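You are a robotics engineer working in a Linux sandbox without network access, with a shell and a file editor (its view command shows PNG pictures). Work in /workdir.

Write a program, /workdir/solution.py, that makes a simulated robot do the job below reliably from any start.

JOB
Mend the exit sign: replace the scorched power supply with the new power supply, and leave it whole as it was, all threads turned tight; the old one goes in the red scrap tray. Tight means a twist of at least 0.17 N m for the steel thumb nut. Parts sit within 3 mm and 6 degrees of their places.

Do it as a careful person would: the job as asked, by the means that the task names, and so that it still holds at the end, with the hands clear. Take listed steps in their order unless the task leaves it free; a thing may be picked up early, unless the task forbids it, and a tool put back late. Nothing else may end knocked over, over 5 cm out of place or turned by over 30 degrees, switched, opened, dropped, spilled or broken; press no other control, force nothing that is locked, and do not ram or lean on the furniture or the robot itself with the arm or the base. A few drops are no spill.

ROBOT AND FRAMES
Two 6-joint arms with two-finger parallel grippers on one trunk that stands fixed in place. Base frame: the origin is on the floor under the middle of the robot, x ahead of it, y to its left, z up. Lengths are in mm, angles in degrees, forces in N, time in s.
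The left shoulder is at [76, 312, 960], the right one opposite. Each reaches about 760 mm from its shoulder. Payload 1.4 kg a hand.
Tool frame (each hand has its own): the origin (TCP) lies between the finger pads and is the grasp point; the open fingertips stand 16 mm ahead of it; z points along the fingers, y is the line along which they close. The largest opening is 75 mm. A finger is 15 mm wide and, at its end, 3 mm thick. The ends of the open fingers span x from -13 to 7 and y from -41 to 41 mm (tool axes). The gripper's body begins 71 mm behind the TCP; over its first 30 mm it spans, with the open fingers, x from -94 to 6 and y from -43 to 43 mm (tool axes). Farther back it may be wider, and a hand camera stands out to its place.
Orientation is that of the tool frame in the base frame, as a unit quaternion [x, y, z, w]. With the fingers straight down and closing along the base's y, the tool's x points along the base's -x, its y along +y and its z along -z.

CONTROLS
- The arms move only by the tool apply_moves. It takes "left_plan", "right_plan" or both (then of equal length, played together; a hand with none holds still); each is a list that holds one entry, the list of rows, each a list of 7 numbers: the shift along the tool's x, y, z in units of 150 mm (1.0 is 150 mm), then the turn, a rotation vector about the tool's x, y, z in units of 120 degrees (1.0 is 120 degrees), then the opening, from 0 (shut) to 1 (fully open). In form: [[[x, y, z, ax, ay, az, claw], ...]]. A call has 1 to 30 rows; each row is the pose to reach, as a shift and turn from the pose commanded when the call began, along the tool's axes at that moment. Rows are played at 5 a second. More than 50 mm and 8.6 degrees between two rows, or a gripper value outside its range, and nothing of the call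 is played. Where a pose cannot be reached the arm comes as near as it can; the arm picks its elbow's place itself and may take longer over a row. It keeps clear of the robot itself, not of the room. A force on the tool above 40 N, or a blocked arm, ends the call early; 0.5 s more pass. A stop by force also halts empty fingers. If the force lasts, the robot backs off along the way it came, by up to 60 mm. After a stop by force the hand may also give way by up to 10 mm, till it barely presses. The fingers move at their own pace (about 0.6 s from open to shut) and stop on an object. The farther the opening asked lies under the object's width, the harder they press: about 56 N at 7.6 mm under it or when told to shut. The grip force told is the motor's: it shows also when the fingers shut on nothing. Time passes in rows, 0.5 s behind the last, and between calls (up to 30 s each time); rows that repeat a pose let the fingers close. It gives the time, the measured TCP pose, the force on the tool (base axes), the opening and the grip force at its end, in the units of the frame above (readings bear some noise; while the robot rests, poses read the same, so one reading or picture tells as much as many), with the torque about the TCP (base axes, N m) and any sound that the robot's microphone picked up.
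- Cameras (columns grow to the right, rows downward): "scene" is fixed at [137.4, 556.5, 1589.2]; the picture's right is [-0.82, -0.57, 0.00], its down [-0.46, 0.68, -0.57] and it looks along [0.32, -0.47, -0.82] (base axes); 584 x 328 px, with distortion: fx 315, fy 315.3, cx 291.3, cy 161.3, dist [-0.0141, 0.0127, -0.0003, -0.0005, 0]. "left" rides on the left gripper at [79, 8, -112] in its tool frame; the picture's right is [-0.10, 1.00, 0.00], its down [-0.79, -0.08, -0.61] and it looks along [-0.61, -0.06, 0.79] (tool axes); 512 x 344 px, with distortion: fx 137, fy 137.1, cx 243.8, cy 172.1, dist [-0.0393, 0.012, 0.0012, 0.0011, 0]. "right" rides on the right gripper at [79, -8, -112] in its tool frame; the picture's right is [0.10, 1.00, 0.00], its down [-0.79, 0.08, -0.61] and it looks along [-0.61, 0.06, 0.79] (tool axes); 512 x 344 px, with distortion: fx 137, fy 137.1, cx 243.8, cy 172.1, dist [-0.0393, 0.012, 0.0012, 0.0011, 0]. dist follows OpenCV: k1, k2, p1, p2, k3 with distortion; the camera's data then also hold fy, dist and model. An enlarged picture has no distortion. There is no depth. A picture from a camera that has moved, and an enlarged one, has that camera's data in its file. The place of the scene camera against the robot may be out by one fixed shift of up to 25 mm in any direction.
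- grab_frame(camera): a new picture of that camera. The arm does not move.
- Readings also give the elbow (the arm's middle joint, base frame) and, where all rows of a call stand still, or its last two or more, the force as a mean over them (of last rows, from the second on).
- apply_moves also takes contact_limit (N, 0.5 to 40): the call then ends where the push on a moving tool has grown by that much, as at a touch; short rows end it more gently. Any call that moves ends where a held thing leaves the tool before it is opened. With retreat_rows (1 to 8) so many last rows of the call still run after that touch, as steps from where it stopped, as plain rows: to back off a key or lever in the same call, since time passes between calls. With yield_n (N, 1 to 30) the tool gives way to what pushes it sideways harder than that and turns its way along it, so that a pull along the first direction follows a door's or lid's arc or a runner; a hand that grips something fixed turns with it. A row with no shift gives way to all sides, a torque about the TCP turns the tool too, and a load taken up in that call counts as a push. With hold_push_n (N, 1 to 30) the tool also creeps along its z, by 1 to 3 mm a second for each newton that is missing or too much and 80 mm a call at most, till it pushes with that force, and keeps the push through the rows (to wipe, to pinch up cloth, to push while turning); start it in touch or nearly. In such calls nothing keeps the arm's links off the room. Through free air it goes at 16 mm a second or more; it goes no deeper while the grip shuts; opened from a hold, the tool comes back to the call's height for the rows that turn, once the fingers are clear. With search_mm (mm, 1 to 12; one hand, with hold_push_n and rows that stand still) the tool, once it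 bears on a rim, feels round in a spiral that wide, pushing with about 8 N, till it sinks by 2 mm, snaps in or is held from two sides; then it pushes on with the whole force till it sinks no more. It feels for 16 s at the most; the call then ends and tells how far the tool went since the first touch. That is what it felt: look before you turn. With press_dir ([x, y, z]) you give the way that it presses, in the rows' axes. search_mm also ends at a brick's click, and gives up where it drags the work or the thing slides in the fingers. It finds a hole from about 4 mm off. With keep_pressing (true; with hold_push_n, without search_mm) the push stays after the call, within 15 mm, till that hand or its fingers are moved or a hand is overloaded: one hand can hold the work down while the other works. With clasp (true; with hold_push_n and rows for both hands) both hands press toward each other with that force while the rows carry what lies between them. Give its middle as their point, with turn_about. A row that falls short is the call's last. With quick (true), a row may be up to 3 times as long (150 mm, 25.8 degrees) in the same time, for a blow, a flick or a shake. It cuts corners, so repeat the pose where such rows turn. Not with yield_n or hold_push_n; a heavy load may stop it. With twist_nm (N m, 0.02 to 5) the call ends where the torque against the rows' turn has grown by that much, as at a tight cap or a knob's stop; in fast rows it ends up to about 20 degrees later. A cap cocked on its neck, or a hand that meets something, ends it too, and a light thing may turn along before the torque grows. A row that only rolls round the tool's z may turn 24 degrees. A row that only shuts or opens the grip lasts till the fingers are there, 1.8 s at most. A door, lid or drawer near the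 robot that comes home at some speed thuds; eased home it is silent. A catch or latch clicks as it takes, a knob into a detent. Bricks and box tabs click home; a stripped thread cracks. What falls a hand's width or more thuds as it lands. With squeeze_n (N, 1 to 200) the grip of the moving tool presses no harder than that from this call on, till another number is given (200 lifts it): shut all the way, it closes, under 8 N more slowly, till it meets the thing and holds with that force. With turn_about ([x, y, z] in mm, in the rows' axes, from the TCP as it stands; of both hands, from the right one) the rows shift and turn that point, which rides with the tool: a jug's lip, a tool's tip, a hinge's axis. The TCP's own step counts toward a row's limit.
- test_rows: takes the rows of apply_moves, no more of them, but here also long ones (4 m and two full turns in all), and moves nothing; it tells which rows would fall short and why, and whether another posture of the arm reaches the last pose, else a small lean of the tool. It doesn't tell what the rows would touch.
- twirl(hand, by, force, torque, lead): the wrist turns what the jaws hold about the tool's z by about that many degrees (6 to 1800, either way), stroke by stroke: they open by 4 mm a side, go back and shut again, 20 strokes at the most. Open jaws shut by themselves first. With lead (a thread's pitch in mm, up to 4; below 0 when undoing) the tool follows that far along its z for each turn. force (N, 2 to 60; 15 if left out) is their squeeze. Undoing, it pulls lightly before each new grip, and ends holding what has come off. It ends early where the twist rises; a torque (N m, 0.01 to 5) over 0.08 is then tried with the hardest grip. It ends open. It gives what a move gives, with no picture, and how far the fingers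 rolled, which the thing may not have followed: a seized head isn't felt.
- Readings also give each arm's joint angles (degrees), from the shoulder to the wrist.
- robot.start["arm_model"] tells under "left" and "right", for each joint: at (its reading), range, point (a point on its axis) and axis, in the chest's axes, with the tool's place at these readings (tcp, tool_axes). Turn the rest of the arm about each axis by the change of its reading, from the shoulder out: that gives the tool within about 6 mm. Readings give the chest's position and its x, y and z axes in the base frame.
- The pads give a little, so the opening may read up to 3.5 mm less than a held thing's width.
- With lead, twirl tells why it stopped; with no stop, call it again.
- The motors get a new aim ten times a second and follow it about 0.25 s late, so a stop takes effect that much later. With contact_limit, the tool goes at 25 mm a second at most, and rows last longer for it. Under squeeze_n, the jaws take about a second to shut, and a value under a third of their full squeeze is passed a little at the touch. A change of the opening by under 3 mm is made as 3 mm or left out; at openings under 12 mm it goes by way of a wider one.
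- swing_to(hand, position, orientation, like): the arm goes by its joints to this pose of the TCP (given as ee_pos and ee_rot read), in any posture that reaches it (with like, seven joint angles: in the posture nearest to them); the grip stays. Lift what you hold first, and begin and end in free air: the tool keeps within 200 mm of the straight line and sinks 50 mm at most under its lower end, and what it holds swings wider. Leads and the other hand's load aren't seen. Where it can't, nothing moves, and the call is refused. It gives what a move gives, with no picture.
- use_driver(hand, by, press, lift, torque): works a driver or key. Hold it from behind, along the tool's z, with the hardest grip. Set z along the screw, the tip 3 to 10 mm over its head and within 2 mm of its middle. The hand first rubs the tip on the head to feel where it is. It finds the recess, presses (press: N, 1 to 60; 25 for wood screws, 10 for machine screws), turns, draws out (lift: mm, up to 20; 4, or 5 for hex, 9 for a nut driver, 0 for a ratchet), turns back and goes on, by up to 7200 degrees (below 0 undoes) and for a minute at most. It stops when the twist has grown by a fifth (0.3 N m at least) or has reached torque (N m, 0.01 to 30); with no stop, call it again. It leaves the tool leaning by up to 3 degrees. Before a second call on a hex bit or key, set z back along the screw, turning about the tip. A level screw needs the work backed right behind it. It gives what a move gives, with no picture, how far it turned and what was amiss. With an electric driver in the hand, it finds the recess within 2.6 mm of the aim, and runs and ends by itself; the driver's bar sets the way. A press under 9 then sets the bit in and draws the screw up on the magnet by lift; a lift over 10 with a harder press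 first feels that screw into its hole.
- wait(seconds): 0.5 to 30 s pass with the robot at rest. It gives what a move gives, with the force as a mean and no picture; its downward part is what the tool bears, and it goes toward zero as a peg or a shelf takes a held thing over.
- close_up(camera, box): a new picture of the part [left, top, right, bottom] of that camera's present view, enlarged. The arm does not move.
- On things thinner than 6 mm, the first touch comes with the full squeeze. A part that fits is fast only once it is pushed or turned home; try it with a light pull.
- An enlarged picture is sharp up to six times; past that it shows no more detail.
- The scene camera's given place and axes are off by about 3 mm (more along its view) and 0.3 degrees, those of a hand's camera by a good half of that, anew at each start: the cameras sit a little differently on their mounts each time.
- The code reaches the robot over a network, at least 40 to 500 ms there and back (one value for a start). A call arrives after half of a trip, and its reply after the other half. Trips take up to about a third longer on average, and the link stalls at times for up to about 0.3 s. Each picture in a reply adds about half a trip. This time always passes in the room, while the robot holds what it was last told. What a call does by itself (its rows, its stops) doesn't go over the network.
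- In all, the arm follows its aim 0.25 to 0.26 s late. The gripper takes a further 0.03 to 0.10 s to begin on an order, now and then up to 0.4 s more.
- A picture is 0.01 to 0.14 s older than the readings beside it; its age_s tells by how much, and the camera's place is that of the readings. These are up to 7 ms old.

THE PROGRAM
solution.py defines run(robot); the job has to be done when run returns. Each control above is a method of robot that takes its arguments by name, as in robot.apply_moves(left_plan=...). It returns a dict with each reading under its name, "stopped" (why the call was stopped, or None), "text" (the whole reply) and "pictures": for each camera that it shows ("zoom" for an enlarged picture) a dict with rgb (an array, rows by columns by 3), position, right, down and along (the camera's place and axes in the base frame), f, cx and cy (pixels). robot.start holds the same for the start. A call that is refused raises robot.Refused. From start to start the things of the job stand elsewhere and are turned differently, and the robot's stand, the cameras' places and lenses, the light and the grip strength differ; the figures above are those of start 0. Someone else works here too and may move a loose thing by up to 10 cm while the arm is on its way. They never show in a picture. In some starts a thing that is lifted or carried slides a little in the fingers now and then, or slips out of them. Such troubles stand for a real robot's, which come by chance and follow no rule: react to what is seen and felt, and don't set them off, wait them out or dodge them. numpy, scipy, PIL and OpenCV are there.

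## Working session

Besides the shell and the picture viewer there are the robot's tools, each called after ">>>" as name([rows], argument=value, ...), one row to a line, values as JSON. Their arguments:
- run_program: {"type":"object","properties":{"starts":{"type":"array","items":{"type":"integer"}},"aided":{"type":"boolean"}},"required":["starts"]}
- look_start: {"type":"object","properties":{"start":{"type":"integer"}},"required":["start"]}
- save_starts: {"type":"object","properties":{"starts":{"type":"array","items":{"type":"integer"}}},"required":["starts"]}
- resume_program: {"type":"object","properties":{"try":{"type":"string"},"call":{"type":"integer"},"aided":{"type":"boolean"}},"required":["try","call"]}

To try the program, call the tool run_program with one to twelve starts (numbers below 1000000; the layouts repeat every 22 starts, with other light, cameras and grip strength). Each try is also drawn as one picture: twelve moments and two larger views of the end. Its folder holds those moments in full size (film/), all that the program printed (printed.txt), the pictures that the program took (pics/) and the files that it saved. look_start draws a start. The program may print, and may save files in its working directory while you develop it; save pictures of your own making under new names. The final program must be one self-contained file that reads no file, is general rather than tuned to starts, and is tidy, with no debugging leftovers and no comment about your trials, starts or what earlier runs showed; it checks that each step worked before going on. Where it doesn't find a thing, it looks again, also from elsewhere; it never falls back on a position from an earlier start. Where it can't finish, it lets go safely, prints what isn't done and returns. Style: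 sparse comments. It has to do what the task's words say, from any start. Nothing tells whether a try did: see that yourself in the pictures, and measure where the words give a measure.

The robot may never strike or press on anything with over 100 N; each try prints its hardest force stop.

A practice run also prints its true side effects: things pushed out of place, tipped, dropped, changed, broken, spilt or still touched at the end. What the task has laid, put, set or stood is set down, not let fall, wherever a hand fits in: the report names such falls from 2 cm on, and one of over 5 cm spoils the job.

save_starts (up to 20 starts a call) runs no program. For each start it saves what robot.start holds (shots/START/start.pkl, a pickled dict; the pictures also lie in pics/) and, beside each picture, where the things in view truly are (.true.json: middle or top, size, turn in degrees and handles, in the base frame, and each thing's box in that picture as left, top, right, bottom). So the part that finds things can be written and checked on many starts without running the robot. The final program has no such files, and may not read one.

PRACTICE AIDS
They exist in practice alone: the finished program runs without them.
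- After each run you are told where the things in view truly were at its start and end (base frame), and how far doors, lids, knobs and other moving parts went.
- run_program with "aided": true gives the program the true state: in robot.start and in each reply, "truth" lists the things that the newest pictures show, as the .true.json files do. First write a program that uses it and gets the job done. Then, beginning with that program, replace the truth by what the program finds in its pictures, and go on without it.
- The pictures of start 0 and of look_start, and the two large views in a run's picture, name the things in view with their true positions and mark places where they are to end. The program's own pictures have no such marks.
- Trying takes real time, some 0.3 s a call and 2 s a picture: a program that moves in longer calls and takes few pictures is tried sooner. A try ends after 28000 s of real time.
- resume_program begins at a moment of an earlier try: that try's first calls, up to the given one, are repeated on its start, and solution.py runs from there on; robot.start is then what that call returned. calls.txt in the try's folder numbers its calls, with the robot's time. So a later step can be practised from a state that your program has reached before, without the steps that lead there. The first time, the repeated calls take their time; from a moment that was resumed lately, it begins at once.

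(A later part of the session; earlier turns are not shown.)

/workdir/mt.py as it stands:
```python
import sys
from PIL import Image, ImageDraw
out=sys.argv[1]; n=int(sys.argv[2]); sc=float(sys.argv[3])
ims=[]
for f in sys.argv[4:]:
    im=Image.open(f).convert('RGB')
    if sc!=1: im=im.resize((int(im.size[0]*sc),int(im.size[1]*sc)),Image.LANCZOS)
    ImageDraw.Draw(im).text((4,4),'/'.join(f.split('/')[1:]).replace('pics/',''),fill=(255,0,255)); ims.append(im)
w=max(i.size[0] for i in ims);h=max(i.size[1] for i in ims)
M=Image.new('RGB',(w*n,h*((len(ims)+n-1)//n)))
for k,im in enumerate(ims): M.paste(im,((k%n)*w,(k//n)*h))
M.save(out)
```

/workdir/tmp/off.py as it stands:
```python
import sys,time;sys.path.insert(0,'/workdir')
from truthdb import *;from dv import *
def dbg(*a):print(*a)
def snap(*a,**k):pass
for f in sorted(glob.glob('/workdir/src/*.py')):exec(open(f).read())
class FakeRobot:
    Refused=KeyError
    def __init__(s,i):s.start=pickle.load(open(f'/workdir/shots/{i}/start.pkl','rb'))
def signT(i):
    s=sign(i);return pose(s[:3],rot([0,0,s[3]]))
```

```bash
cd /workdir && cat src/f_plan.py
```

```text
# ---------------------------------------------------------------- planning

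PITCHES = (5, 12, 20, 25, 30, 35, 40)
LEANS = (0, -7, 7, -14, 14, -21, 21, -28, 28)
REGRASP_COST = 8.0
STROKE_STEP = 7


def headroom(points, heights):
    return (points[..., 2] - heights[cells(points)]).min(-1)


class Planner(Bench):
    """Chooses hands, grips, places on the bench and ways between them."""

    def __init__(self, robot):
        super().__init__(robot)
        self.reserved = []

    def spots(self, part):
        """Free places on the bench for a part, and what speaks against each."""
        kept = [body for owner, body in self.reserved if owner is not part]
        free = (self.bare | (widen(relief([part], below=5), 9) > 0)) & (np.maximum(self.heights([part]), relief(kept, below=55)) == 0)
        room = depth_into(free)
        middles = FLOOR[::4, ::4][room[::4, ::4] > part.width / 2 + 6]
        places, costs = [], []
        for yaw in range(0, 360, 30 if part.solids is NUT else 15):
            clear = room[cells(middles[:, None] + apply(turn(z=yaw), part.points[part.points[:, 2] > part.height - 2]))].min(1)
            places += [pose(middle) @ turn(z=yaw) for middle in middles[clear > 7]]
            costs += list((np.maximum(26 - clear, 0) ** 2 / 60 + norm(middles - part.home[:3, 3]) / 60)[clear > 7])
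        return np.reshape(places, (-1, 4, 4)), np.array(costs)

    def spots_in_tray(self, part):
        walls = widen(relief([self.tray]), 9)
        places = [level(self.tray.T) @ shift(x, y, TRAY_FLOOR) @ turn(z=yaw)
                  for x in (-24, -12, 0, 12, 24) for y in (-40, -20, 0, 20, 40) for yaw in range(0, 360, 15)]
        places = np.array([T for T in places if headroom(apply(T, part.points), walls) > -3])
        return places, norm(places[:, :2, 3] - self.tray.T[:2, 3]) / 15

    def crowding(self, part, but=()):
        """A function that tells how near a hand at a pose, open for the part, comes to other things."""
        heights = self.heights([part, *but])
        near, far = widen(heights, 3), widen(heights, 9)
        points = gripper_points(part.opening)
        margin = np.clip(-points[:, 2:] / 5, 0, 10) * (0, 0, 1)

        def cost(tool):
            at = apply(tool, points)
            return np.inf if headroom(at - margin / 3, near) < 0 else 3.0 * (headroom(at - margin, far) < 0)
        return cost

    def plan(self, part, goals, but=()):
        """The cheapest way to one of the goals, as legs (arm, grasp, place), with a rest on the bench if need be."""
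        cost, legs = self.cheapest(part, *goals, np.zeros((0, 4, 4)), np.zeros(0), but)
        if cost > REGRASP_COST + 2:
            cost, legs = self.cheapest(part, *goals, *self.spots(part), but)
        if not legs:
            raise Trouble(f"there is no way to move the {part.name}")
        dbg("plan", part.name, cost, 0, [(a.name, g[:3, 3].round(), round(180 - tilt_of(g)), p[:2, 3].round(), round(yaw_of(p)), round(bearing(-(p @ g)[:, 1]))) for a, g, p in legs])  #DEV
        return legs

    def cheapest(self, part, goals, goal_costs, spots, spot_costs, but):
        def effort(arm, tools):
            to_sign = -tools[:, :2, 3] / np.maximum(norm(tools[:, :2, 3]), 100)[:, None]
            strain = arm.strain(tools) + arm.strain(shift(z=max(part.rim - part.home[2, 3], 30) + 12) @ tools)
            return strain / 2 + 2 * (norm(to_sign) + (to_sign * unit(tools[:, :2, 0])).sum(1))

        places = np.concatenate([[part.T], goals, spots])
        holds, table = [], []
        for arm, yaw, pitch, (k, along) in itertools.product(
                self.arms, range(0, 360, 30) if part.solids is NUT else (-90, 90), PITCHES, enumerate(part.grip_places)):
            # A far part may be picked with the hand leaning sideways, but is not seated from such a grip.
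            grasps = np.array([turn(z=yaw) @ hand((0, -along, part.grip_height), 0, pitch, lean) for lean in LEANS])
            lean = np.argmin(effort(arm, part.T @ grasps) + np.abs(LEANS) * (3 if part.is_home() else 1.5))
            holds.append((arm, grasps[lean]))
            table.append(effort(arm, places @ grasps[lean]) + (pitch - 20) ** 2 / 150 + k / 2 + abs(LEANS[lean]))
            if lean and any(part.over_home(goal) for goal in goals[:1]):
                table[-1][1:1 + len(goals)] = np.inf
        checked, crowding = set(), self.crowding(part, but)
        if part.arm:
            holds.append((part.arm, inv(part.place)))
            table.append(effort(part.arm, places @ inv(part.place)))
        table = np.array(table)
        if part.arm:
            table[:-1, 0], table[-1, 0] = np.inf, 0
            checked.add((len(holds) - 1, 0))
        while True:
            leave, arrive = table[:, 0], table[:, 1:1 + len(goals)] + goal_costs
            finish = arrive.min(1, initial=np.inf)
            first, second = (table[:, 1 + len(goals):] + end[:, None] for end in (leave, finish))
            direct, relay = leave + finish, first.min(0) + second.min(0) + spot_costs + REGRASP_COST
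            cost, last, legs = relay.min(initial=direct.min()), direct.argmin(), []
            if np.isinf(cost):
                return cost, legs
            if cost < direct.min():
                spot = relay.argmin()
                last, legs = second[:, spot].argmin(), [(first[:, spot].argmin(), 1 + len(goals) + spot)]
            legs.append((last, 1 + arrive[last].argmin()))
            unchecked = {(legs[0][0], 0), (last, legs[0][1]), *legs} - checked
            if not unchecked:
                return cost, [(*holds[hold], places[place]) for hold, place in legs]
            for hold, place in unchecked:
                table[hold, place] += crowding(places[place] @ holds[hold][1])
            checked |= unchecked

    def reserve(self, part, legs):
        """Keeps the room free that these legs will need."""
        start = part.T
        for _, grasp, place in legs:
            bodies = [Body(part.solids, place)] + [Body(gripper_solids(part.opening), T @ grasp) for T in (start, place)]
            self.reserved += [(part, body) for body in bodies]
            start = place

    def stroke(self, nut):
        """The arm, the pitch and the yaws of the hand that give the longest easy stroke on a nut."""
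        crowding, yaws = self.crowding(nut), np.arange(-140, 141, STROKE_STEP)
        point, best = apply(nut.home, (0, 0, nut.grip_height)), (np.inf,)
        for arm, pitch in itertools.product(self.arms, PITCHES):
            tools = np.array([hand(point, yaw, pitch) for yaw in yaws])
            costs = np.maximum(arm.strain(tools), arm.strain(shift(z=20) @ tools)) + [crowding(tool) for tool in tools]
            costs += (pitch - 20) ** 2 / 300 + np.abs(yaws - 45 * np.sign(point[0])) / 100 - 8
            for a, b in itertools.combinations(range(len(yaws) + 1), 2):
                if 5 < b - a <= 22 and costs[a:b].sum() < best[0]:
                    best = costs[a:b].sum(), arm, pitch, yaws[a:b]
        if np.isinf(best[0]):
            raise Trouble("no hand can turn the thumb nut")
        dbg("stroke", best[0], best[1].name, best[2], best[3][[0, -1]])  #DEV
        return best[1:]

    def route(self, arm, goal):
        """Joint angles up, across and down to a pose: as low as clears everything, and round by the front if need be."""
        ends, maps = [arm.forward(arm.q)[0], goal], [widen(self.heights(), margin) for margin in (12, 3)]
        points = np.vstack([gripper_points(round(max(arm.width, arm.opening)))] + [apply(part.place, part.points) for part in self.held(arm)])
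        _, front, low = np.minimum(*ends)[:3, 3]
        # Each way: its cost, how far back and how high it runs, how far it rises over its ends, and if it passes close.
        ways = [(rise + cost + 200 * close, front + aside, low + rise, lift, close)
                for rise in range(0, 300, 8) for close in (0, 1) for cost, aside, lift in (
                    (0, np.inf, 300), (60, 0, 300), (80, -50, 300), (100, -100, 300), (110, -50, 24), (120, -100, 24))]
        for _, y, z, lift, close in sorted(ways):
            over = [shift(z=np.clip(z - T[2, 3], 0, lift)) @ T for T in ends]
            stops = [over[0], *[shift(0, y - T[1, 3], max(z - T[2, 3], 0)) @ T for T in ends if T[1, 3] > y], over[1]]
            if any(headroom(apply(T, points), maps[close]) <= 9 for T in stops):
                continue
            with contextlib.suppress(Trouble):
                across = [arm.q if z <= ends[0][2, 3] else arm.solve(stops[0])]
                for A, B in zip(stops, stops[1:]):
                    count = 2 * int(norm(gap(A, B) * (1, 1, 1, 3, 3, 3)) / 22) + 3
                    across += list(np.linspace(across[-1], arm.solve(B), count)[1:])
                if all(headroom(apply(arm.forward(q)[0], points), maps[close]) > 9 for q in across):
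                    dbg("route", y, z, lift, close)  #DEV
                    return arm.trace(arm.q, over[:1], 12) + across[::2] + arm.trace(across[-1], [goal], 12)
        raise Trouble(f"the {arm.name} hand's way is blocked")
```

```bash
cd /workdir && cat src/g_job.py; cat dev.py devlog.py known.py
```

```text
# ---------------------------------------------------------------- the job

SQUEEZE, NUT_SQUEEZE = 30, 40
# The twist reading (N m) that leaves a nut well over 0.17 N m, the wrist's friction allowed for.
TIGHT = 0.34


class Job(Planner):
    def lookout(self, arm, target, place=(320, 290, 1020)):
        """Joint angles from which a hand, out of the other's way, looks at a point."""
        place = np.array(place) * (1, -arm.side, 1)
        way = apply(inv(arm.stand), target) - place
        nearer = max(norm(way[:2]) - 450, 0)
        pitch = np.clip(bearing((80 - way[2], 110 + norm(way[:2]) - nearer)) - 18, 15, 38)
        return arm.solve(arm.stand @ hand(place + nearer * unit(way * (1, 1, 0)), np.clip(bearing(way), -60, 60) - 90, pitch))

    def withdraw(self, arm):
        q = self.lookout(arm, (170 * arm.side, -20, 0))
        if np.abs(q - arm.q).max() > 4:
            self.travel(arm, arm.forward(q)[0])

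    def travel(self, arm, goal):
        if not arm.in_step:
            arm.swing(arm.q)
        arm.correction = np.eye(4)
        arm.follow(self.route(arm, goal))
        if np.abs(arm.q_command - arm.q).max() > 3.5:
            arm.in_step = False
            raise Trouble(f"the {arm.name} hand has not got to its place")

    def get_bearings(self):
        for arm in self.arms:
            arm.set_base(np.eye(4))
            arm.swing(self.lookout(arm, (550, 0, 750)))
        for arm in self.arms:
            self.calibrate(arm)
            for y in (-300, 300, 0, None):
                if self.find_sign(arm):
                    break
                if y is None:
                    raise Trouble(f"the {arm.name} hand's camera does not show the sign")
                arm.swing(self.lookout(arm, (600, y, 750), (350, 220, 1000)))
        self.survey()
        self.make_room()

    def survey(self):
        """Looks over the whole bench from both sides, and for whatever is missing."""
        free = [arm for arm in self.arms if not self.held(arm)]
        for arm in free:
            self.withdraw(arm)
        for arm in free:
            self.look(arm)
        views = [(arm, arm.picture(FLOOR[20:-20:20, 20::20].reshape(-1, 3))) for arm in free]
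        for part in self.parts:
            if not part.found:
                self.find(part, views)
        self.chart([picture for _, picture in views])
        dump_chart(self, "survey")  #DEV

    def recover(self):
        """Takes stock after a step has failed: frees the hands that carry nothing and looks round."""
        for arm in self.arms:
            arm.take(arm.robot.wait(seconds=0.5))
            arm.in_step = False
            for part in self.held(arm):
                if not part.fits(arm.width):
                    part.give_to(None)
                    part.found = False
            if not self.held(arm) and arm.opening == 0:
                arm.grip(min(arm.width + 12, 75))
        self.survey()

    def attempt(self, step, *arguments):
        for tries_left in range(5, -1, -1):
            try:
                if tries_left < 5 and self.bare.any():
                    self.recover()
                return step(*arguments)
            except Trouble as trouble:
                dbg("TROUBLE", trouble)  #DEV
                if not tries_left:
                    raise

    def make_room(self):
        self.reserved = []
        for part, goals in ((self.new, self.home_of), (self.hood, self.spots), (self.old, self.spots_in_tray)):
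            self.reserve(part, self.plan(part, goals(part), but=[*self.nuts, *self.clamps, self.hood, self.old]))

    def home_of(self, part):
        yaws = range(0, 360, 15) if part.solids is NUT else [0]
        return np.array([part.home @ turn(z=yaw) for yaw in yaws]), np.zeros(len(yaws))

    def spot(self, arm, part, within):
        """Looks at a part at rest from a hand that is near it."""
        picture = self.look(arm, apply(part.T, part.points * 1.2))
        spread = (within, within, 0.5 if picture.sure else 2, 0.3, 0.3, 0.1 if part.solids is NUT else 5)
        if part.over_home(part.T) and picture.sure:
            spread = (1, 1, 3, 1, 1, 3)
            if part.solids is NUT:
                part.T, spread = shift(z=part.lift) @ part.home, (0.5, 0.6, 5, 0.3, 0.3, 0.1)
        ranges = (spread, within), (3 * np.array(spread), within + 8)
        if not (self.measure(part, [picture], *ranges)
                or self.measure(part, [arm.picture(apply(part.T, part.points * 1.3))], *ranges)):
            part.found = False
            raise Trouble(f"the {part.name} is not where it was")

    def reach(self, arm, part, grasp):
        """Brings the open fingers round a part."""
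        self.withdraw(self.other(arm))
        arm.opening = part.opening
        top = max(part.rim - part.T[2, 3], 0) if part.over_home(part.T) else 0
        hover = shift(z=max(top, part.height) - part.grip_height + 26)
        self.travel(arm, hover @ part.T @ grasp)
        self.spot(arm, part, 12)
        arm.move(hover @ part.T @ grasp, part.T @ grasp)
        lead = np.zeros(3)
        for tries in range(8):
            self.spot(arm, part, 4)
            miss = gap(arm.tool, part.T @ grasp)[:3]
            dbg("reach", part.name, miss)  #DEV
            if norm(miss[:2]) < 3 and abs(miss[2]) < 2.5:
                return
            lead += np.clip(miss, -3, 3) * 0.4 * (tries > 0)
            arm.move(pose(lead) @ part.T @ grasp)
        raise Trouble(f"the fingers do not get round the {part.name}")

    def check_hold(self, arm, part):
        if not part.fits(arm.width):
            raise Trouble(f"the {part.name} is not between the fingers")

    def take(self, arm, part, grasp):
        """Notes the part as held, squared up between the pads, and lifts it clear."""
        part.give_to(arm)
        part.place = as_pose(as_vector(part.place @ grasp) * (1, 1, 1, 0, 1, 0)) @ inv(grasp)
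        part.place[1, 3] -= apply(part.place, (0, 0, part.grip_height))[1]
        arm.rise(max(part.rim - part.T[2, 3], 0) + 14 if part.over_home(part.T) else 14, pace=5)
        self.check_hold(arm, part)

    def inspect(self, part):
        """Finds where a held part sits between the fingers; False where it is not to be seen."""
        self.check_hold(part.arm, part)
        picture = self.look(part.arm, apply(part.T, part.points * 1.2))
        return self.measure(part, [picture], ((2, 0.5, 3, 0.7, 2.5, 0.7), 5), ((6, 1.5, 9, 3, 12, 3), 15))

    def let_go(self, arm, part):
        part.give_to(None)
        top = max(part.T[2, 3] + part.height, part.rim * part.over_home(part.T))
        arm.move(shift(z=top + 32 - arm.tool[2, 3]) @ arm.tool, opening=part.opening)

    def set_down(self, part, place):
        arm = part.arm
        # The place stays barred if setting down there fails.
        self.reserved.append((None, Body(part.solids, place)))
        self.travel(arm, shift(z=38) @ place @ inv(part.place))
        self.inspect(part)
        if place[2, 3] > 1:
            before = self.tray.T
            self.spot(arm, self.tray, 12)
            place = level(self.tray.T) @ inv(level(before)) @ place
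        arm.move(*[shift(z=z) @ place @ inv(part.place) for z in (30, 8, 4, 2, 0, -2, -4)])
        show(arm, f"down {gap(place, part.T)}")  #DEV
        self.check_hold(arm, part)
        if part.T[2, 3] > place[2, 3] + 6:
            arm.rise(20)
            raise Trouble(f"the place for the {part.name} is not free")
        self.reserved.pop()
        T = level(part.T)
        self.let_go(arm, part)
        part.T = shift(z=place[2, 3] - T[2, 3]) @ T
        self.spot(arm, part, 6)

    def feel_in(self, part, place):
        """Taps a part on its seat till it sinks, searching ever wider along the camera's line of sight."""
        arm = part.arm
        for tap in range(20):
            point, miss = part.T[:3, 3], gap(part.T, place)
            arc = arm.slopes(point)[:3, 1]
            if tap and part.solids is NUT:
                # The nut rests on the stud, and that height tells best how far it is from the camera.
                arc = apply(part.T, (0, 0, part.height)) - (arm.tool @ arm.mount)[:3, 3]
            miss[:2] += (point[2] - part.rim) * arc[:2] / arc[2] + part.play * tap / 6 * np.sin(0.9 * tap) * unit(arm.tool[:2, 0])
            arm.tap(point, 0.7 * miss, max(part.rim, point[2] * (tap > 0)) + 2 + 2 * part.play, part.rim - 10)
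            self.inspect(part)
            sunk = part.rim - part.T[2, 3]
            if sunk > min(0.5 * (part.rim - place[2, 3]), 4.5) + 1.5 * (part is self.hood):
                dbg("sunk", sunk, gap(part.T, place))  #DEV
                return
            dbg("tap", sunk, gap(part.T, place), tru(part))  #DEV
        raise Trouble(f"the {part.name} does not go into its seat")

    def seat(self, part, place):
        arm = part.arm
        self.withdraw(self.other(arm))
        self.travel(arm, shift(z=part.rim + 12 - place[2, 3]) @ place @ inv(part.place))
        if not self.inspect(part):
            raise Trouble(f"the {part.name} is not to be seen in the hand")
        arm.move(shift(z=part.rim + 5 - place[2, 3]) @ place @ inv(part.place))
        self.feel_in(part, place)
        arm.move(shift(z=(THREAD if part.solids is NUT else 0) - 3) @ place @ inv(part.place), pace=4)
        show(arm, f"down {gap(place, part.T)}")  #DEV
        if part is self.new:
            for push in (10, 18, 26, 32):
                arm.press(part.T[:3, 3], push)
                show(arm, f"push {push} {gap(place, part.T)}")  #DEV
                if arm.reply.get("heard"):
                    break
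            arm.press(part.T[:3, 3], 0)
        self.let_go(arm, part)
        self.spot(arm, part, 4)
        dbg("seated", gap(part.home, part.T), tru(part))  #DEV

    def carry(self, part, goals):
        for arm, grasp, place in self.plan(part, goals(part)):
            if not part.arm:
                self.reach(arm, part, grasp)
                arm.grip(0, squeeze_n=SQUEEZE)
                self.check_hold(arm, part)
                self.take(arm, part, grasp)
            if part.over_home(place):
                self.seat(part, place)
            else:
                self.set_down(part, place)
        self.reserved = [entry for entry in self.reserved if entry[0] is not part]

    def strokes(self, nut, way):
        """Turns a nut up (way 1) or down (way -1), in short pieces where it may get tight. Gives the arm after each."""
        arm, pitch, yaws = self.stroke(nut)
        yaws = yaws[::way]

        def tools(yaws, press=0):
            return [hand(apply(nut.T, (0, 0, nut.grip_height - press)), yaw, pitch) for yaw in yaws]

        outer = np.abs(yaws - 90 * np.sign(nut.home[0, 3])).argmin()
        self.reach(arm, nut, inv(nut.T) @ tools(yaws)[outer])
        arm.move(*tools(yaws[outer::-1]))
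        for _ in range(int(4000 / np.ptp(yaws))):
            rest = yaws[1:]
            while len(rest):
                count = len(rest) if way > 0 or nut.lift > 1.6 else 4 if arm.twist < 0.14 else 1
                piece, rest = rest[:count], rest[count:]
                arm.move(*tools(piece, 1.5 * (way < 0)), opening=0, squeeze_n=NUT_SQUEEZE)
                self.check_hold(arm, nut)
                nut.T = shift(z=np.clip(nut.lift + way * len(piece) * STROKE_STEP / 360, 0, THREAD)) @ nut.home
                dbg("stroke", arm.width, arm.twist, nut.lift, gap(tools(piece)[-1], arm.tool), tru(nut))  #DEV
                yield arm
            arm.move(*tools(yaws[::-1]), opening=nut.width + 12)
        raise Trouble(f"the {nut.name} turns without end")

    def unscrew(self, nut):
        for arm in self.strokes(nut, 1):
            if nut.lift > THREAD - 0.5:
                before = arm.tool
                arm.rise(9)
                if arm.tool[2, 3] - before[2, 3] > 5.5:
                    grasp = inv(nut.T) @ before
                    nut.T = arm.tool @ inv(grasp)
                    return self.take(arm, nut, grasp)
                arm.move(before)

    def screw_down(self, nut):
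        arm = next(arm for arm in self.strokes(nut, -1) if arm.twist >= TIGHT)
        dbg("tight", arm.twist, arm.q_command - arm.q)  #DEV
        arm.press(nut.T[:3, 3], 0)
        self.let_go(arm, nut)
        if nut.lift > 1:
            self.spot(arm, nut, 6)
        dbg("screwed", gap(nut.home, nut.T), tru(nut))  #DEV
        if nut.lift > 2:
            raise Trouble(f"the {nut.name} is stuck above its seat")

    def take_off(self, part):
        if part.solids is NUT and part.is_home():
            self.unscrew(part)
        if part.arm or Body(BOARD[:1]).distance(apply(part.T, part.points) * (1, 1, 0) + (0, 0, 5)).min() < 3:
            self.carry(part, self.spots)

    def scrap(self, part):
        def in_tray():
            return not part.arm and (np.abs(apply(inv(self.tray.T) @ part.T, part.points)) < (75, 58, 32)).all()

        if not in_tray():
            self.carry(part, self.spots_in_tray)
        if not in_tray():
            raise Trouble(f"the {part.name} does not lie in the tray")

    def put_in(self, part):
        if part.arm:
            self.carry(part, self.spots)
        if not part.is_home():
            self.carry(part, self.home_of)
        if not part.is_home():
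            raise Trouble(f"the {part.name} does not sit in its place")

    def finish(self):
        for arm in self.arms:
            self.withdraw(arm)
        for arm in self.arms:
            self.look(arm)
        for part in (self.hood, *self.clamps, *self.nuts):
            pictures = [arm.picture(apply(part.T, part.points * 1.3)) for arm in self.arms]
            if not (self.measure(part, pictures, ((1, 1, 1, 1, 1, 3), 4)) and part.is_home()):
                raise Trouble(f"the {part.name} does not sit in its place")
            dbg("final", part.name, gap(part.home, part.T))  #DEV

    def steps(self):
        return [("find the sign, the new supply and the tray", self.get_bearings),
                *[(f"take off the {part.name}", self.take_off, part) for part in (*self.nuts, *self.clamps[::-1], self.hood)],
                ("put the scorched supply in the tray", self.scrap, self.old),
                *[(f"put in the {part.name}", self.put_in, part) for part in (self.new, self.hood, *self.clamps)],
                *[(f"{verb} the {nut.name}", step, nut) for nut in self.nuts[::-1]
                  for verb, step in (("put on", self.put_in), ("tighten", self.screw_down))],
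                ("clear the hands and check the sign", self.finish)]

    def give_up(self):
        """Sets down what the hands hold, opens them and takes them out of the way."""
        for arm in self.arms:
            for part in self.held(arm):
                with contextlib.suppress(Trouble):
                    self.carry(part, self.spots)
                with contextlib.suppress(Trouble):
                    if part.arm:
                        arm.rise(-headroom(apply(part.T, part.points), self.heights()), pace=4)
                part.give_to(None)
            with contextlib.suppress(Trouble):
                arm.grip(min(arm.width + 15, 75))
                self.withdraw(arm)


def run(robot):
    job = Job(robot)
    steps = job.steps()
    for done, (_, *step) in enumerate(steps):
        try:
            job.attempt(*step)
        except Trouble as trouble:
            job.give_up()
            print(f"Stopped: {trouble}. Not done: " + "; ".join(name for name, *_ in steps[done:]) + ".")
            return
    print("The exit sign is mended.")


np.set_printoptions(precision=2,suppress=True,linewidth=200)
_dbg=open('dbg.txt','w')
_R=[None]
def dbg(*a):
    print(f'[{_R[0]._n-1 if _R[0] else 0}]',*[round(float(x),2) if isinstance(x,(float,np.floating)) else x for x in a],file=_dbg,flush=True)
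def show(A,tag=''):
    L=A.reply;n=A.name
    dbg(tag,'t',L['time'],'p',A.tool[:3,3],'q',A.q.round(1),'lag',A.q_command-A.q,'F',L[n+'_contact_force'],'T',L[n+'_wrist_torque'],'w',L[n+'_width'],L[n+'_grasp_force'],L['stopped'] or '',*[(k,v) for k,v in L.items() if 'sound' in k or 'hear' in k])
_fits=open('fits.pkl','wb');_nfit=[0]
def logfit(a):
    def body(b):
        for k in('HOOD','CLAMP','NUT','SUPPLY','SCORCHED','TRAY','BENCH','BOARD','WALL'):
            if b.solids is globals().get(k):return k,b.T
        return float(2*abs(b.solids[-8].corners[0,1])),b.T
    d={k:v for k,v in a.items() if k!='self'}
    for k in('bodies','others','carried'):d[k]=[body(b) for b in d[k]]
    d['pictures']=[(p.id,p.T) for p in d['pictures']];d['call']=_R[0]._n-1
    _pk.dump(d,_fits);_fits.flush();_nfit[0]+=1;return _nfit[0]-1
def snap(F,tag='',*a):
    dbg(f'  fit{F.id}',tag,float(F.share),F.count,*a)
def tru(key):
    S=known_sign(_R[0])
    if not isinstance(key,str):return sorted(tru(key.name.split()[-1]),key=lambda t:norm(t[0]-key.T[:3,3]))[:1]
    return [(apply(inv(S),t['centre']).round(1).tolist(),round(float(wrap(t['yaw']-yaw_of(S)))),t['tilt']) for t in getattr(_R[0],'__dict__').get('truth',[]) if key in t['name'] and 'tilt' in t]
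def _plain(o,memo):
    if isinstance(o,Logged):return ('@robot',)
    if isinstance(o,list):
        for k in('HOOD','CLAMP','NUT','SUPPLY','SCORCHED','TRAY'):
            if o is globals().get(k):return ('@g',k)
        return [_plain(x,memo) for x in o]
    if isinstance(o,tuple):return ('@t',[_plain(x,memo) for x in o])
    if isinstance(o,dict):return {k:_plain(v,memo) for k,v in o.items() if k not in('pictures','truth')}
    if hasattr(o,'__dict__') and type(o).__name__ in globals():
        if id(o) in memo:return ('@ref',id(o))
        memo[id(o)]=1
        return ('@o',type(o).__name__,id(o),{k:_plain(v,memo) for k,v in o.__dict__.items() if k not in('rgb','features','debug')})
    return o
def _unplain(o,robot,memo):
    if isinstance(o,list):return [_unplain(x,robot,memo) for x in o]
    if isinstance(o,dict):return {k:_unplain(v,robot,memo) for k,v in o.items()}
    if isinstance(o,tuple):
        if o[0]=='@robot':return robot
        if o[0]=='@g':return globals()[o[1]]
        if o[0]=='@t':return tuple(_unplain(x,robot,memo) for x in o[1])
        if o[0]=='@ref':return memo[o[1]]
        x=memo[o[2]]=object.__new__(globals()[o[1]]);x.__dict__.update({k:_unplain(v,robot,memo) for k,v in o[3].items()});return x
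    return o
def ckpt(tag,state):
    _pk.dump((_R[0]._n,_R[0].key,_plain(state,{})),open(f'ck_{_R[0]._n-1}_{tag}.pkl','wb'));dbg('CKPT',tag)
def restore(robot):
    import base64,zlib
    n,robot.key,s=_pk.loads(zlib.decompress(base64.b64decode(CKPT)));robot._n=n;return _unplain(s,robot,{})
def dump_chart(B,tag):
    im=np.stack([np.clip(B.heights()*3,0,255),B.bare*160,np.clip(B.clutter*2,0,255)],-1).astype(np.uint8)
    cv2.imwrite(f'chart_{_R[0]._n-1}_{tag}.png',np.ascontiguousarray(im.transpose(1,0,2)[::-1]))
import pickle as _pk, time as _tm
class Logged:
    def __init__(s,r):
        s._r=r; s.key=None; _R[0]=s; s.start=r.start; s.Refused=r.Refused; s._f=open('log.pkl','wb'); s._n=0; s._k=0; s._put('start',{},r.start)
    def _put(s,name,kw,rep):
        d={k:v for k,v in rep.items() if k!='pictures'}
        _pk.dump((s._n,name,kw,d),s._f); s._f.flush(); s._n+=1
        if 'truth' in rep: s.truth=rep['truth'];s.key=sign_from(s.truth) if s.key is None else s.key
        if name!='close_up' and (rep.get('heard') or rep.get('stopped')) or rep.get('refused'):dbg('!!',name,rep.get('heard'),rep.get('stopped'),rep.get('refused'))
    def __getattr__(s,name):
        f=getattr(s._r,name)
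        def call(**kw):
            try: rep=f(**kw)
            except s.Refused as e:
                s._put(name,kw,{'refused':str(e)}); raise
            s._put(name,kw,rep)
            if name=='close_up':
                rep={'pictures':{'zoom':dict(rep['pictures']['zoom'],id=s._k)}};s._k+=1
            return rep
        return call
def known_sign(robot):
    return np.eye(4) if robot.key is None else robot.key
def sign_from(T):
    h=[t for t in T if 'hood' in t['name']];P=np.array([t['centre'] for t in T if 'clamp' in t['name']])
    if not h or len(P)<2:return None
    h=h[0];d=P[1]-P[0];d*=-np.sign(d[1]);c=(P.sum(0)+h['centre'])/3
    return pose((c[0],c[1],h['foot_top_z'][0]-26),rot([0,0,np.degrees(np.arctan2(d[1],d[0]))]))
```

```bash
cd /workdir && cat tr.py sm.py g.sh; python3 tr.py 32_53 leaflet 0 600 | awk '{k=$2 $3 $4 $5 $6 $7; if(k!=p)print; p=k}' | head -30
```

```text
exec(open('/workdir/tmp/off.py').read());exec(open('/workdir/known.py').read())
L=load(sys.argv[1]);S=next(s for s in (sign_from(l[3].get('truth',[])) for l in L) if s is not None);last=None
for n,name,kw,d in L:
    if int(sys.argv[3])<=n<=int(sys.argv[4]):
        r=[(*apply(inv(S),t['centre']).round(1).tolist(),round(float(wrap(t['yaw']-yaw_of(S)))),t['tilt']) for t in d.get('truth',[]) if sys.argv[2] in t['name'] and 'tilt' in t]
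        if r and r!=last:print(n,str(r).replace(' ',''),end='; ');last=r
print()
import sys,glob,re,numpy as np
for a in sys.argv[1:]:
  for d in sorted(glob.glob(f'/workdir/runs/{a}*')):
    L=open(d+'/dbg.txt').read().splitlines();taps=[];n=0;seat=[];low=[];ev=[];tight=[];lab=[];fin=[];lk=0;push=[]
    vec=lambda l:np.array(re.search(r'\] [a-z ]*\[([^\]]*)\]',l).group(1).split(),float)
    for l in L:
        w=l.split()
        if len(w)<2:continue
        if w[1]=='tap':n+=1
        if w[1]=='sunk':taps.append(n+1);n=0
        if w[1]=='seated':v=vec(l);seat.append(round(float(np.linalg.norm(v[:3])),1))
        if w[1]=='final':v=vec(l);fin.append(round(float(np.linalg.norm(v[:3])),1))
        if w[1]=='tight':tight.append(w[2])
        if w[1]=='push':push.append(w[2])
        if w[1]=='label':lab.append(round(float(w[2])-float(w[3]),2))
        if w[1] in('TROUBLE','FAILED'):ev.append(w[0]+' '.join(w[2:])[:70])
        if w[1]=='!!':ev.append(w[0]+' '.join(x for x in w[3:] if x!='None')[:60])
        m=re.match(r'\[\d+\] +fit(\d+) ([a-z ]+) ([\d.]+) (\d+)',l)
        if m and not m[2].startswith('find'):
            if m[2]=='look':lk+=float(m[3])<=0.62
            elif float(m[3])<0.62:low.append(f'{m[1]}:{m[2].split()[-1]}{m[3]}')
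    print(d.split('/')[-1],'taps',*taps,'| seat',*seat,'| fin',*fin,'| tight',*tight,'| push',*push,'| label',*lab,'| badlooks',lk,'| low',*low[:10]);print('   ','; '.join(ev[:14]))
#!/bin/bash
# g.sh RUN lo hi [width]
awk -v lo=$2 -v hi=$3 '{n=substr($1,2)+0; if(n>=lo&&n<=hi)print}' /workdir/runs/$1/dbg.txt | sed 's/ t [0-9.]* p .* F / F /; s/  */ /g; s/array//g; s/\(look [0-9.]* [0-9]*\) [a-z]* \[[^]]*\]/\1/' | cut -c1-${4:-130}
0 [(102.0,131.8,149.0,3,0)]; 160 [(129.9,136.0,149.0,3,0)]; 
```

```bash
cd /workdir && ls runs/032_start53; cat runs/032_start53/printed.txt | head; python3 sm.py 032 | cut -c1-260
```

```text
calls.txt
chart_18_survey.png
ck_105_s3_.pkl
ck_116_s4_.pkl
ck_128_s5_.pkl
ck_140_s6_.pkl
ck_152_s7_.pkl
ck_172_s8_.pkl
ck_187_s9_.pkl
ck_18_s1_.pkl
ck_202_s10_.pkl
ck_221_s11_.pkl
ck_237_s12_.pkl
ck_294_s13_.pkl
ck_309_s14_.pkl
ck_367_s15_.pkl
ck_380_s16_.pkl
ck_61_s2_.pkl
dbg.txt
film
film.png
fits.pkl
log.pkl
pics
printed.txt
solution.py
done
032_start44 taps 5 1 4 1 1 1 | seat 2.2 1.1 0.9 0.7 5.8 6.1 | fin 0.5 1.5 1.3 0.7 0.8 | tight 0.34 0.38 | push 10 18 | label 0.27 | badlooks 0 | low
    [183]pop; [239]snap
032_start45 taps 1 1 1 1 1 2 | seat 1.6 1.1 0.8 0.6 6.3 5.9 | fin 0.9 0.6 0.8 0.8 0.7 | tight 0.46 0.39 | push 10 18 | label 0.25 | badlooks 0 | low
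    [151]pop; [184]snap
032_start47 taps 1 1 1 1 1 1 | seat 0.3 1.5 1.0 0.5 5.8 6.1 | fin 0.3 0.9 0.1 0.7 0.5 | tight 0.4 0.4 | push 10 18 | label -0.29 | badlooks 1 | low
    [147]pop; [169]snap
032_start48 taps 2 1 1 2 7 4 | seat 2.2 2.1 0.8 1.1 6.3 6.2 | fin 1.6 0.7 1.6 0.3 0.5 | tight 0.51 0.42 | push 10 18 | label -0.3 | badlooks 1 | low 212:nut0.55
    [147]pop; [172]snap
032_start50 taps 1 1 1 1 8 1 | seat 0.8 1.6 0.8 0.7 5.8 6.2 | fin 1.2 0.5 1.4 1.1 0.2 1.3 1.1 0.2 1.2 1.0 0.2 1.1 0.3 0.7 | tight 0.46 0.36 | push 10 18 | label -0.14 | badlooks 0 | low 188:nut0.51 196:nut0.51 204:nut0.49 212:nut0.52
    [145]pop; [167]snap; [372]the left thumb nut does not sit in its place; [388]the left thumb nut does not sit in its place; [404]the left thumb nut does not sit in its place
032_start52 taps 1 1 1 1 1 1 5 | seat 2.6 1.0 1.6 0.9 1.4 5.9 6.1 | fin 0.2 0.3 1.1 0.6 0.5 | tight 0.4 0.38 | push 10 18 10 18 26 32 | label 0.04 | badlooks 1 | low
    [147]pop; [179]snap; [182]the new supply does not sit in its place
032_start53 taps 1 1 1 1 2 1 | seat 0.9 1.0 1.1 0.8 6.0 5.9 | fin 0.4 0.6 0.6 0.8 0.2 | tight 0.49 0.42 | push 10 18 26 32 | label -0.24 | badlooks 4 | low
    [147]pop; [171]snap
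032_start57 taps 2 1 2 1 1 3 | seat 1.1 1.3 1.4 1.0 6.0 5.2 | fin 1.5 0.9 0.9 0.6 0.3 | tight 0.41 0.41 | push 10 | label 0.14 | badlooks 3 | low 46:nut0.44 48:nut0.43 56:nut0.56 67:nut0.57 210:nut0.52 212:nut0.42
    [25]the left thumb nut is not where it was; [176]pop; [196]snap; [319]the left thumb nut is not where it was
```

```bash
cd /workdir && ./g.sh 032_start53 150 173 200; python3 tr.py 32_53 'new' 150 190; sed -n 150,165p runs/032_start53/calls.txt | cut -c1-200
```

```text
[150] down [-0.08 -2.33 0.87 -0.4 -0.18 -0.18] F [-1.7, -0.6, 4.8] T [0.14, -0.05, 0.04] w 23.6 28.4 
[152] fit92 look 0.55 50 [-0.18 0.27 0.1 0.05 -0. 0.01]
[152] fit94 scorched supply 0.81 71 [0.08 0.34 0.87 0.05 0.1 0.15]
[152] CKPT s7_
[152] DONE put the scorched supply in the tray cpu 32.78 time 549.0
[152] plan new supply 1.88 0 [('left', ([-14., -0., 26.]), 25, ([0., 0.]), 0, -90)]
[152] route inf 62.18 300 0
[153] route inf 58.83 300 0
[155] fit96 look 0.92 196 [ 0.82 0.15 0.67 -0.01 -0.02 0.11]
[155] fit97 new supply 0.82 123 [ 0.46 0.13 -0.03 -0.02 -0.01 -0.54]
[157] fit99 look 0.99 170 [ 0.53 0.35 0.25 0.02 -0.07 -0.13]
[157] fit100 new supply 0.81 173 [-1.06 0.73 0.19 0.04 -0.06 0.43]
[157] reach new supply [-0.2 0.12 0.29]
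[159] route inf 65.62 300 0
[161] fit102 look 1.0 306 [-2.04 0.56 -1.13 0.26 0.36 0.12]
[161] fit103 new supply 0.98 88 [-1.15 0.01 -0.21 0.08 0.28 0.35]
[164] fit104 look 0.99 298 [-0.58 -0.16 -0.37 0.24 0.26 -0.02]
[164] fit105 new supply 0.99 76 [-0.33 0.03 0.21 -0.02 -0.14 0.21]
[164] sunk 3.85 [ 0.03 -0.08 -1.55 0.69 -0.09 -0.04]
[165] down [ 0.96 -0.16 1.79 0.01 -0.12 -0.1 ] F [3.4, -1.7, 1.3] T [0.02, 0.06, -0.02] w 23.6 28.1 
[166] push 10 [-1.81 -1.15 -0.62 -0.03 0.62 0.01] F [3.9, -1.7, 12.8] T [0.0, -0.09, -0.03] w 23.6 28.1 
[167] push 18 [-3.22 -5.15 -3.47 -0.59 1.23 -0.21] F [-1.4, 0.4, 22.5] T [-0.11, -0.07, -0.2] w 23.6 28.0 
[168] push 26 [ -6.51 -9.3 -10.86 -1.34 2.03 -0.3 ] F [2.6, -1.6, 31.3] T [-0.17, 0.07, -0.19] w 23.6 27.5 
[169] push 32 [ -7.1 -10.4 -11.96 -1.53 2.4 -0.51] F [-0.1, -0.4, 38.6] T [-0.36, -0.29, -0.04] w 23.6 27.8 
[171] !! apply_moves snap None None
[172] fit106 look 0.99 330 [-2.19 -0.05 -1.56 0.19 0.42 0.17]
[172] fit107 new supply 1.0 91 [-0.05 0.95 -1.43 -0.44 -0.33 0.41]
[172] seated [ 0.66 0.13 -0.6 -0.07 -0. -0.04] [([-0.0, 0.0, 33.0], -1, 0)]
[172] CKPT s8_
[172] DONE put in the new supply cpu 33.96 time 587.7
[172] plan hood 0.73 0 [('right', ([13., -0., 33.]), 20, ([0., 0.]), 0, 90)]
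[172] route inf 75.86 300 0
[173] route inf 71.75 300 0
150 [(-306.6,75.6,12.0,31,0)]; 158 [(-305.6,73.6,12.0,31,0)]; 159 [(-305.6,71.6,23.0,31,1)]; 160 [(-3.0,-2.0,48.0,0,1)]; 162 [(-0.0,1.0,42.0,-1,0)]; 163 [(-0.0,0.0,34.0,-1,0)]; 166 [(-0.0,0.0,33.0,-1,0)]; 170 [(-0.0,0.0,33.0,-1,1)]; 171 [(-0.0,0.0,33.0,-1,0)]; 
150 546.2 s apply_moves
151 549.0 s apply_moves
152 549.1 s close_up
153 554.0 s apply_moves
154 559.0 s apply_moves
155 559.1 s close_up
156 561.7 s apply_moves
157 561.8 s close_up
158 564.0 s apply_moves
159 565.8 s apply_moves
160 570.9 s apply_moves
161 571.0 s close_up
162 572.5 s apply_moves
163 574.9 s apply_moves
164 575.1 s close_up
165 576.8 s apply_moves
```

View /workdir/runs/032_start53/film.png

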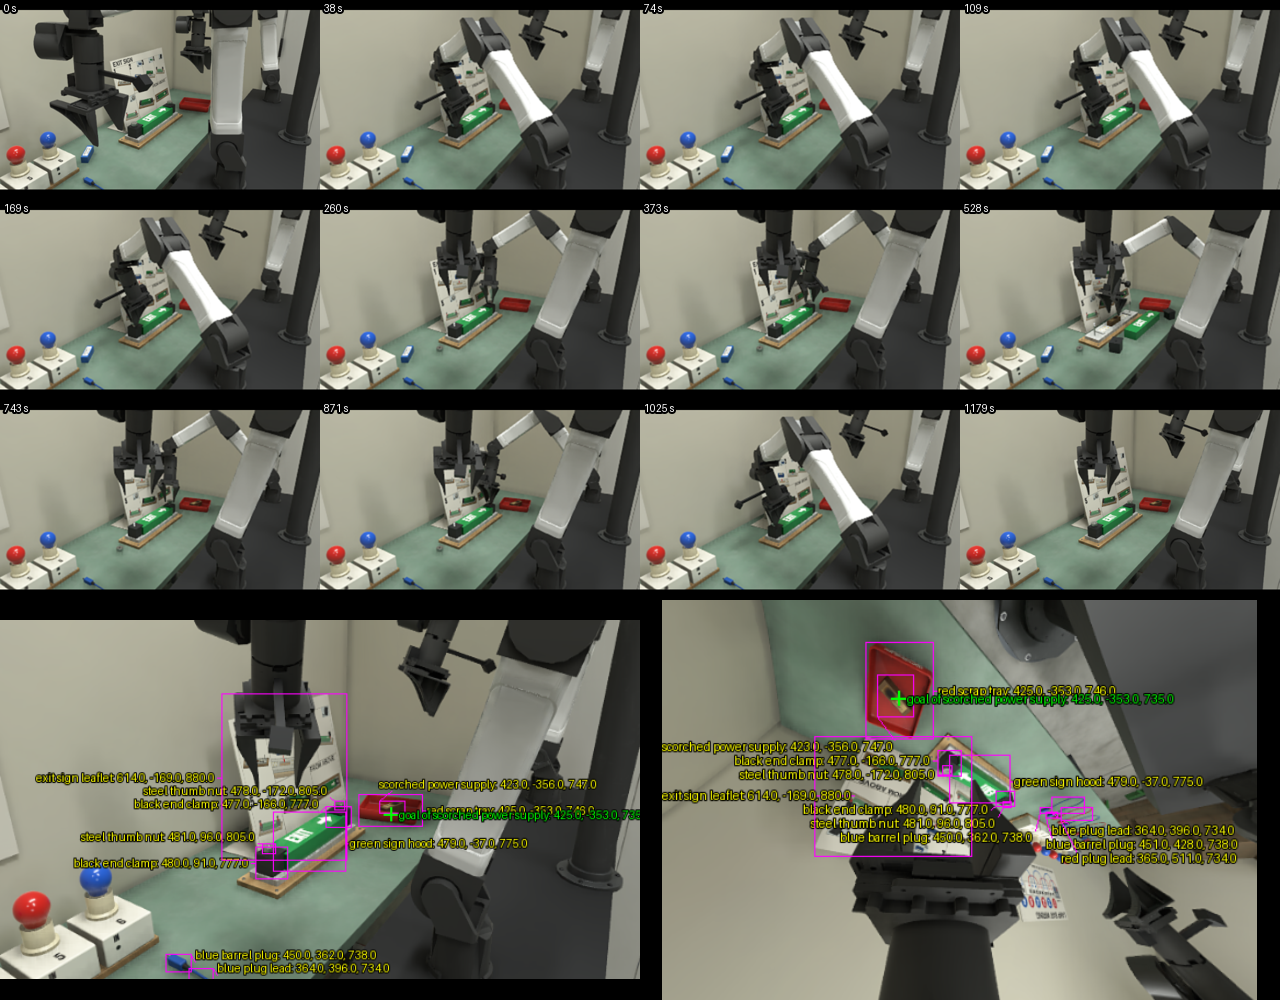

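```bash
cd /workdir && grep -h "push \|snap" runs/03[0-2]*/dbg.txt | sed 's/ t [0-9.]* p .* F / F /; s/  */ /g' | cut -c1-130; python3 mt.py tmp/m1.png 2 1.6 runs/032_start53/chart_18_survey.png runs/031_start49/chart_*_survey.png runs/032_start50/chart_18*  runs/032_start57/chart_1*
```

```text
[184] push 10 [ 0.57 -1.52 0.09 -0.35 -0.24 0.14] F [-0.1, 0.1, 12.5] T [0.02, -0.08, 0.02] w 23.5 29.9 
[185] !! apply_moves snap None None
[185] push 18 [ 2.81 -2.04 -2.21 -0.59 -0.69 0.11] F [-1.3, 0.5, 20.9] T [0.05, -0.22, -0.02] w 23.5 30.2 ('heard', 'snap')
[173] !! apply_moves snap None None
[173] push 10 [-2.16 -0.85 -3.33 -0.64 0.56 -0.03] F [-5.2, 0.8, 11.2] T [-0.2, -0.23, 0.08] w 23.7 28.0 ('heard', 'snap')
[212] push 10 [ 0.14 -1.97 -1.48 -0.29 0.18 -0.13] F [-3.7, 1.2, 10.6] T [-0.01, 0.07, 0.03] w 23.4 27.3 
[213] !! apply_moves snap None None
[213] push 18 [-0.37 -3.04 -5.12 -0.23 0.35 -0.21] F [1.5, 0.3, 20.8] T [0.12, 0.26, 0.06] w 23.5 27.2 ('heard', 'snap')
[279] push 10 [-2.78 -0.83 0.56 0.23 0.68 0.14] F [-2.7, 0.6, 12.3] T [-0.18, -0.14, -0.06] w 23.5 31.2 
[280] !! apply_moves snap None None
[280] push 18 [-4.64 -2.25 -2.08 -0.11 1.18 0.12] F [0.3, 1.8, 22.6] T [-0.33, -0.29, -0.06] w 23.5 30.4 ('heard', 'snap')
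[164] push 10 [ 0.07 -1.03 -2.54 -0.26 -0.01 0.28] F [0.1, -0.6, 12.2] T [-0.07, 0.09, 0.04] w 23.6 26.2 
[165] !! apply_moves snap None None
[165] push 18 [ 0.61 -3.02 -6.18 -0.68 0.18 0.17] F [-2.2, 1.3, 20.7] T [-0.17, -0.04, 0.02] w 23.6 25.8 ('heard', 'snap')
[186] !! apply_moves snap None None
[186] push 10 [-0.84 -1.45 -3.81 -0.1 0.08 -0.13] F [3.3, -2.0, 13.3] T [0.1, 0.2, 0.01] w 23.5 26.3 ('heard', 'snap')
[197] push 10 [ 0.83 -1.62 -1.81 -0.33 0.2 -0.1 ] F [0.5, 0.3, 12.4] T [-0.14, 0.1, 0.03] w 23.4 29.0 
[198] !! apply_moves snap None None
[198] push 18 [ 0.31 -3.76 -5.57 -0.55 0.33 -0.16] F [-1.1, 0.5, 19.5] T [-0.01, 0.3, 0.11] w 23.4 29.2 ('heard', 'snap')
[238] push 10 [-0.11 -1.89 -1.4 -0.4 0.14 -0.04] F [-1.7, 1.0, 10.1] T [-0.02, 0.01, -0.03] w 23.4 27.1 
[239] !! apply_moves snap None None
[239] push 18 [-0.2 -3.09 -5.27 -0.55 0.35 -0.16] F [2.0, -0.4, 21.4] T [0.06, 0.17, 0.06] w 23.4 27.1 ('heard', 'snap')
[183] push 10 [-0.08 -1.45 -0.4 -0.79 0.41 -0.04] F [-3.5, 1.8, 12.9] T [-0.17, -0.17, -0.05] w 23.5 30.8 
[184] !! apply_moves snap None None
[184] push 18 [-1.78 -3.23 -2.42 -1.44 1.2 -0.08] F [-3.2, 0.5, 20.5] T [-0.33, -0.5, -0.03] w 23.5 31.3 ('heard', 'snap')
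[168] push 10 [-0.71 -0.51 -0.89 -0.08 0.08 -0.18] F [-0.1, 0.6, 11.8] T [-0.08, 0.03, 0.01] w 23.6 29.3 
[169] !! apply_moves snap None None
[169] push 18 [-2.31 -2.28 -4.08 -0.33 0.27 -0.14] F [0.4, 1.0, 22.5] T [-0.01, 0.2, -0.01] w 23.6 29.0 ('heard', 'snap')
[171] push 10 [ 1.3 -1.71 -2.53 -0.08 0.07 -0.15] F [2.4, -1.3, 12.4] T [-0.04, 0.09, 0.01] w 23.4 27.0 
[172] !! apply_moves snap None None
[172] push 18 [-0.68 -4.79 -7.91 -0.61 0.43 -0.03] F [3.8, -1.9, 20.6] T [0.08, 0.19, 0.04] w 23.4 27.0 ('heard', 'snap')
[166] push 10 [-0.69 -2.72 -1.47 -0.32 0.36 -0.18] F [-4.9, 1.4, 12.0] T [-0.24, 0.04, -0.03] w 23.5 26.4 
[167] !! apply_moves snap None None
[167] push 18 [-2.12 -4.69 -4.37 -0.58 0.65 -0.15] F [-0.3, -0.4, 22.4] T [-0.34, 0.02, 0.03] w 23.5 25.5 ('heard', 'snap')
[178] push 10 [-0.13 -1.81 -1.63 0.14 -0.15 -0.32] F [-1.5, -0.7, 12.4] T [0.09, -0.08, 0.02] w 23.4 27.9 
[179] !! apply_moves snap None None
[179] push 18 [ 1.83 -5.08 -5.96 -0.09 -0.53 -0.29] F [1.4, -0.1, 22.3] T [0.04, 0.03, 0.09] w 23.5 27.6 ('heard', 'snap')
[204] push 10 [-1.09 -0.93 -2.64 -0.29 0.31 -0.2 ] F [2.3, -2.0, 12.4] T [-0.01, 0.22, -0.04] w 23.4 27.1 
[205] push 18 [-1.74 -3.2 -6.14 -0.42 0.29 -0.37] F [1.1, -0.2, 21.0] T [0.08, 0.34, 0.01] w 23.5 27.8 
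[206] push 26 [ -3.21 -7.57 -13.92 -1.14 0.72 -0.53] F [2.1, -1.7, 29.2] T [-0.02, 0.3, -0.02] w 23.5 27.8 
[207] push 32 [ -2.42 -9.22 -17.99 -1.22 0.61 -0.68] F [1.5, -0.1, 35.9] T [-0.06, 0.57, 0.0] w 23.6 28.9 
[166] push 10 [-1.81 -1.15 -0.62 -0.03 0.62 0.01] F [3.9, -1.7, 12.8] T [0.0, -0.09, -0.03] w 23.6 28.1 
[167] push 18 [-3.22 -5.15 -3.47 -0.59 1.23 -0.21] F [-1.4, 0.4, 22.5] T [-0.11, -0.07, -0.2] w 23.6 28.0 
[168] push 26 [ -6.51 -9.3 -10.86 -1.34 2.03 -0.3 ] F [2.6, -1.6, 31.3] T [-0.17, 0.07, -0.19] w 23.6 27.5 
[169] push 32 [ -7.1 -10.4 -11.96 -1.53 2.4 -0.51] F [-0.1, -0.4, 38.6] T [-0.36, -0.29, -0.04] w 23.6 27.8 
[171] !! apply_moves snap None None
[196] !! apply_moves snap None None
[196] push 10 [ 1.73 -1.29 0.39 -0.07 -0.05 0.13] F [1.3, -0.4, 13.0] T [-0.02, 0.15, 0.01] w 23.5 28.7 ('heard', 'snap')Traceback (most recent call last):
  File "/workdir/mt.py", line 6, in <module>
    im=Image.open(f).convert('RGB')
       ~~~~~~~~~~^^^
    fp = builtins.open(filename, "rb")
FileNotFoundError: [Errno 2] No such file or directory: 'runs/032_start57/chart_1*'
```

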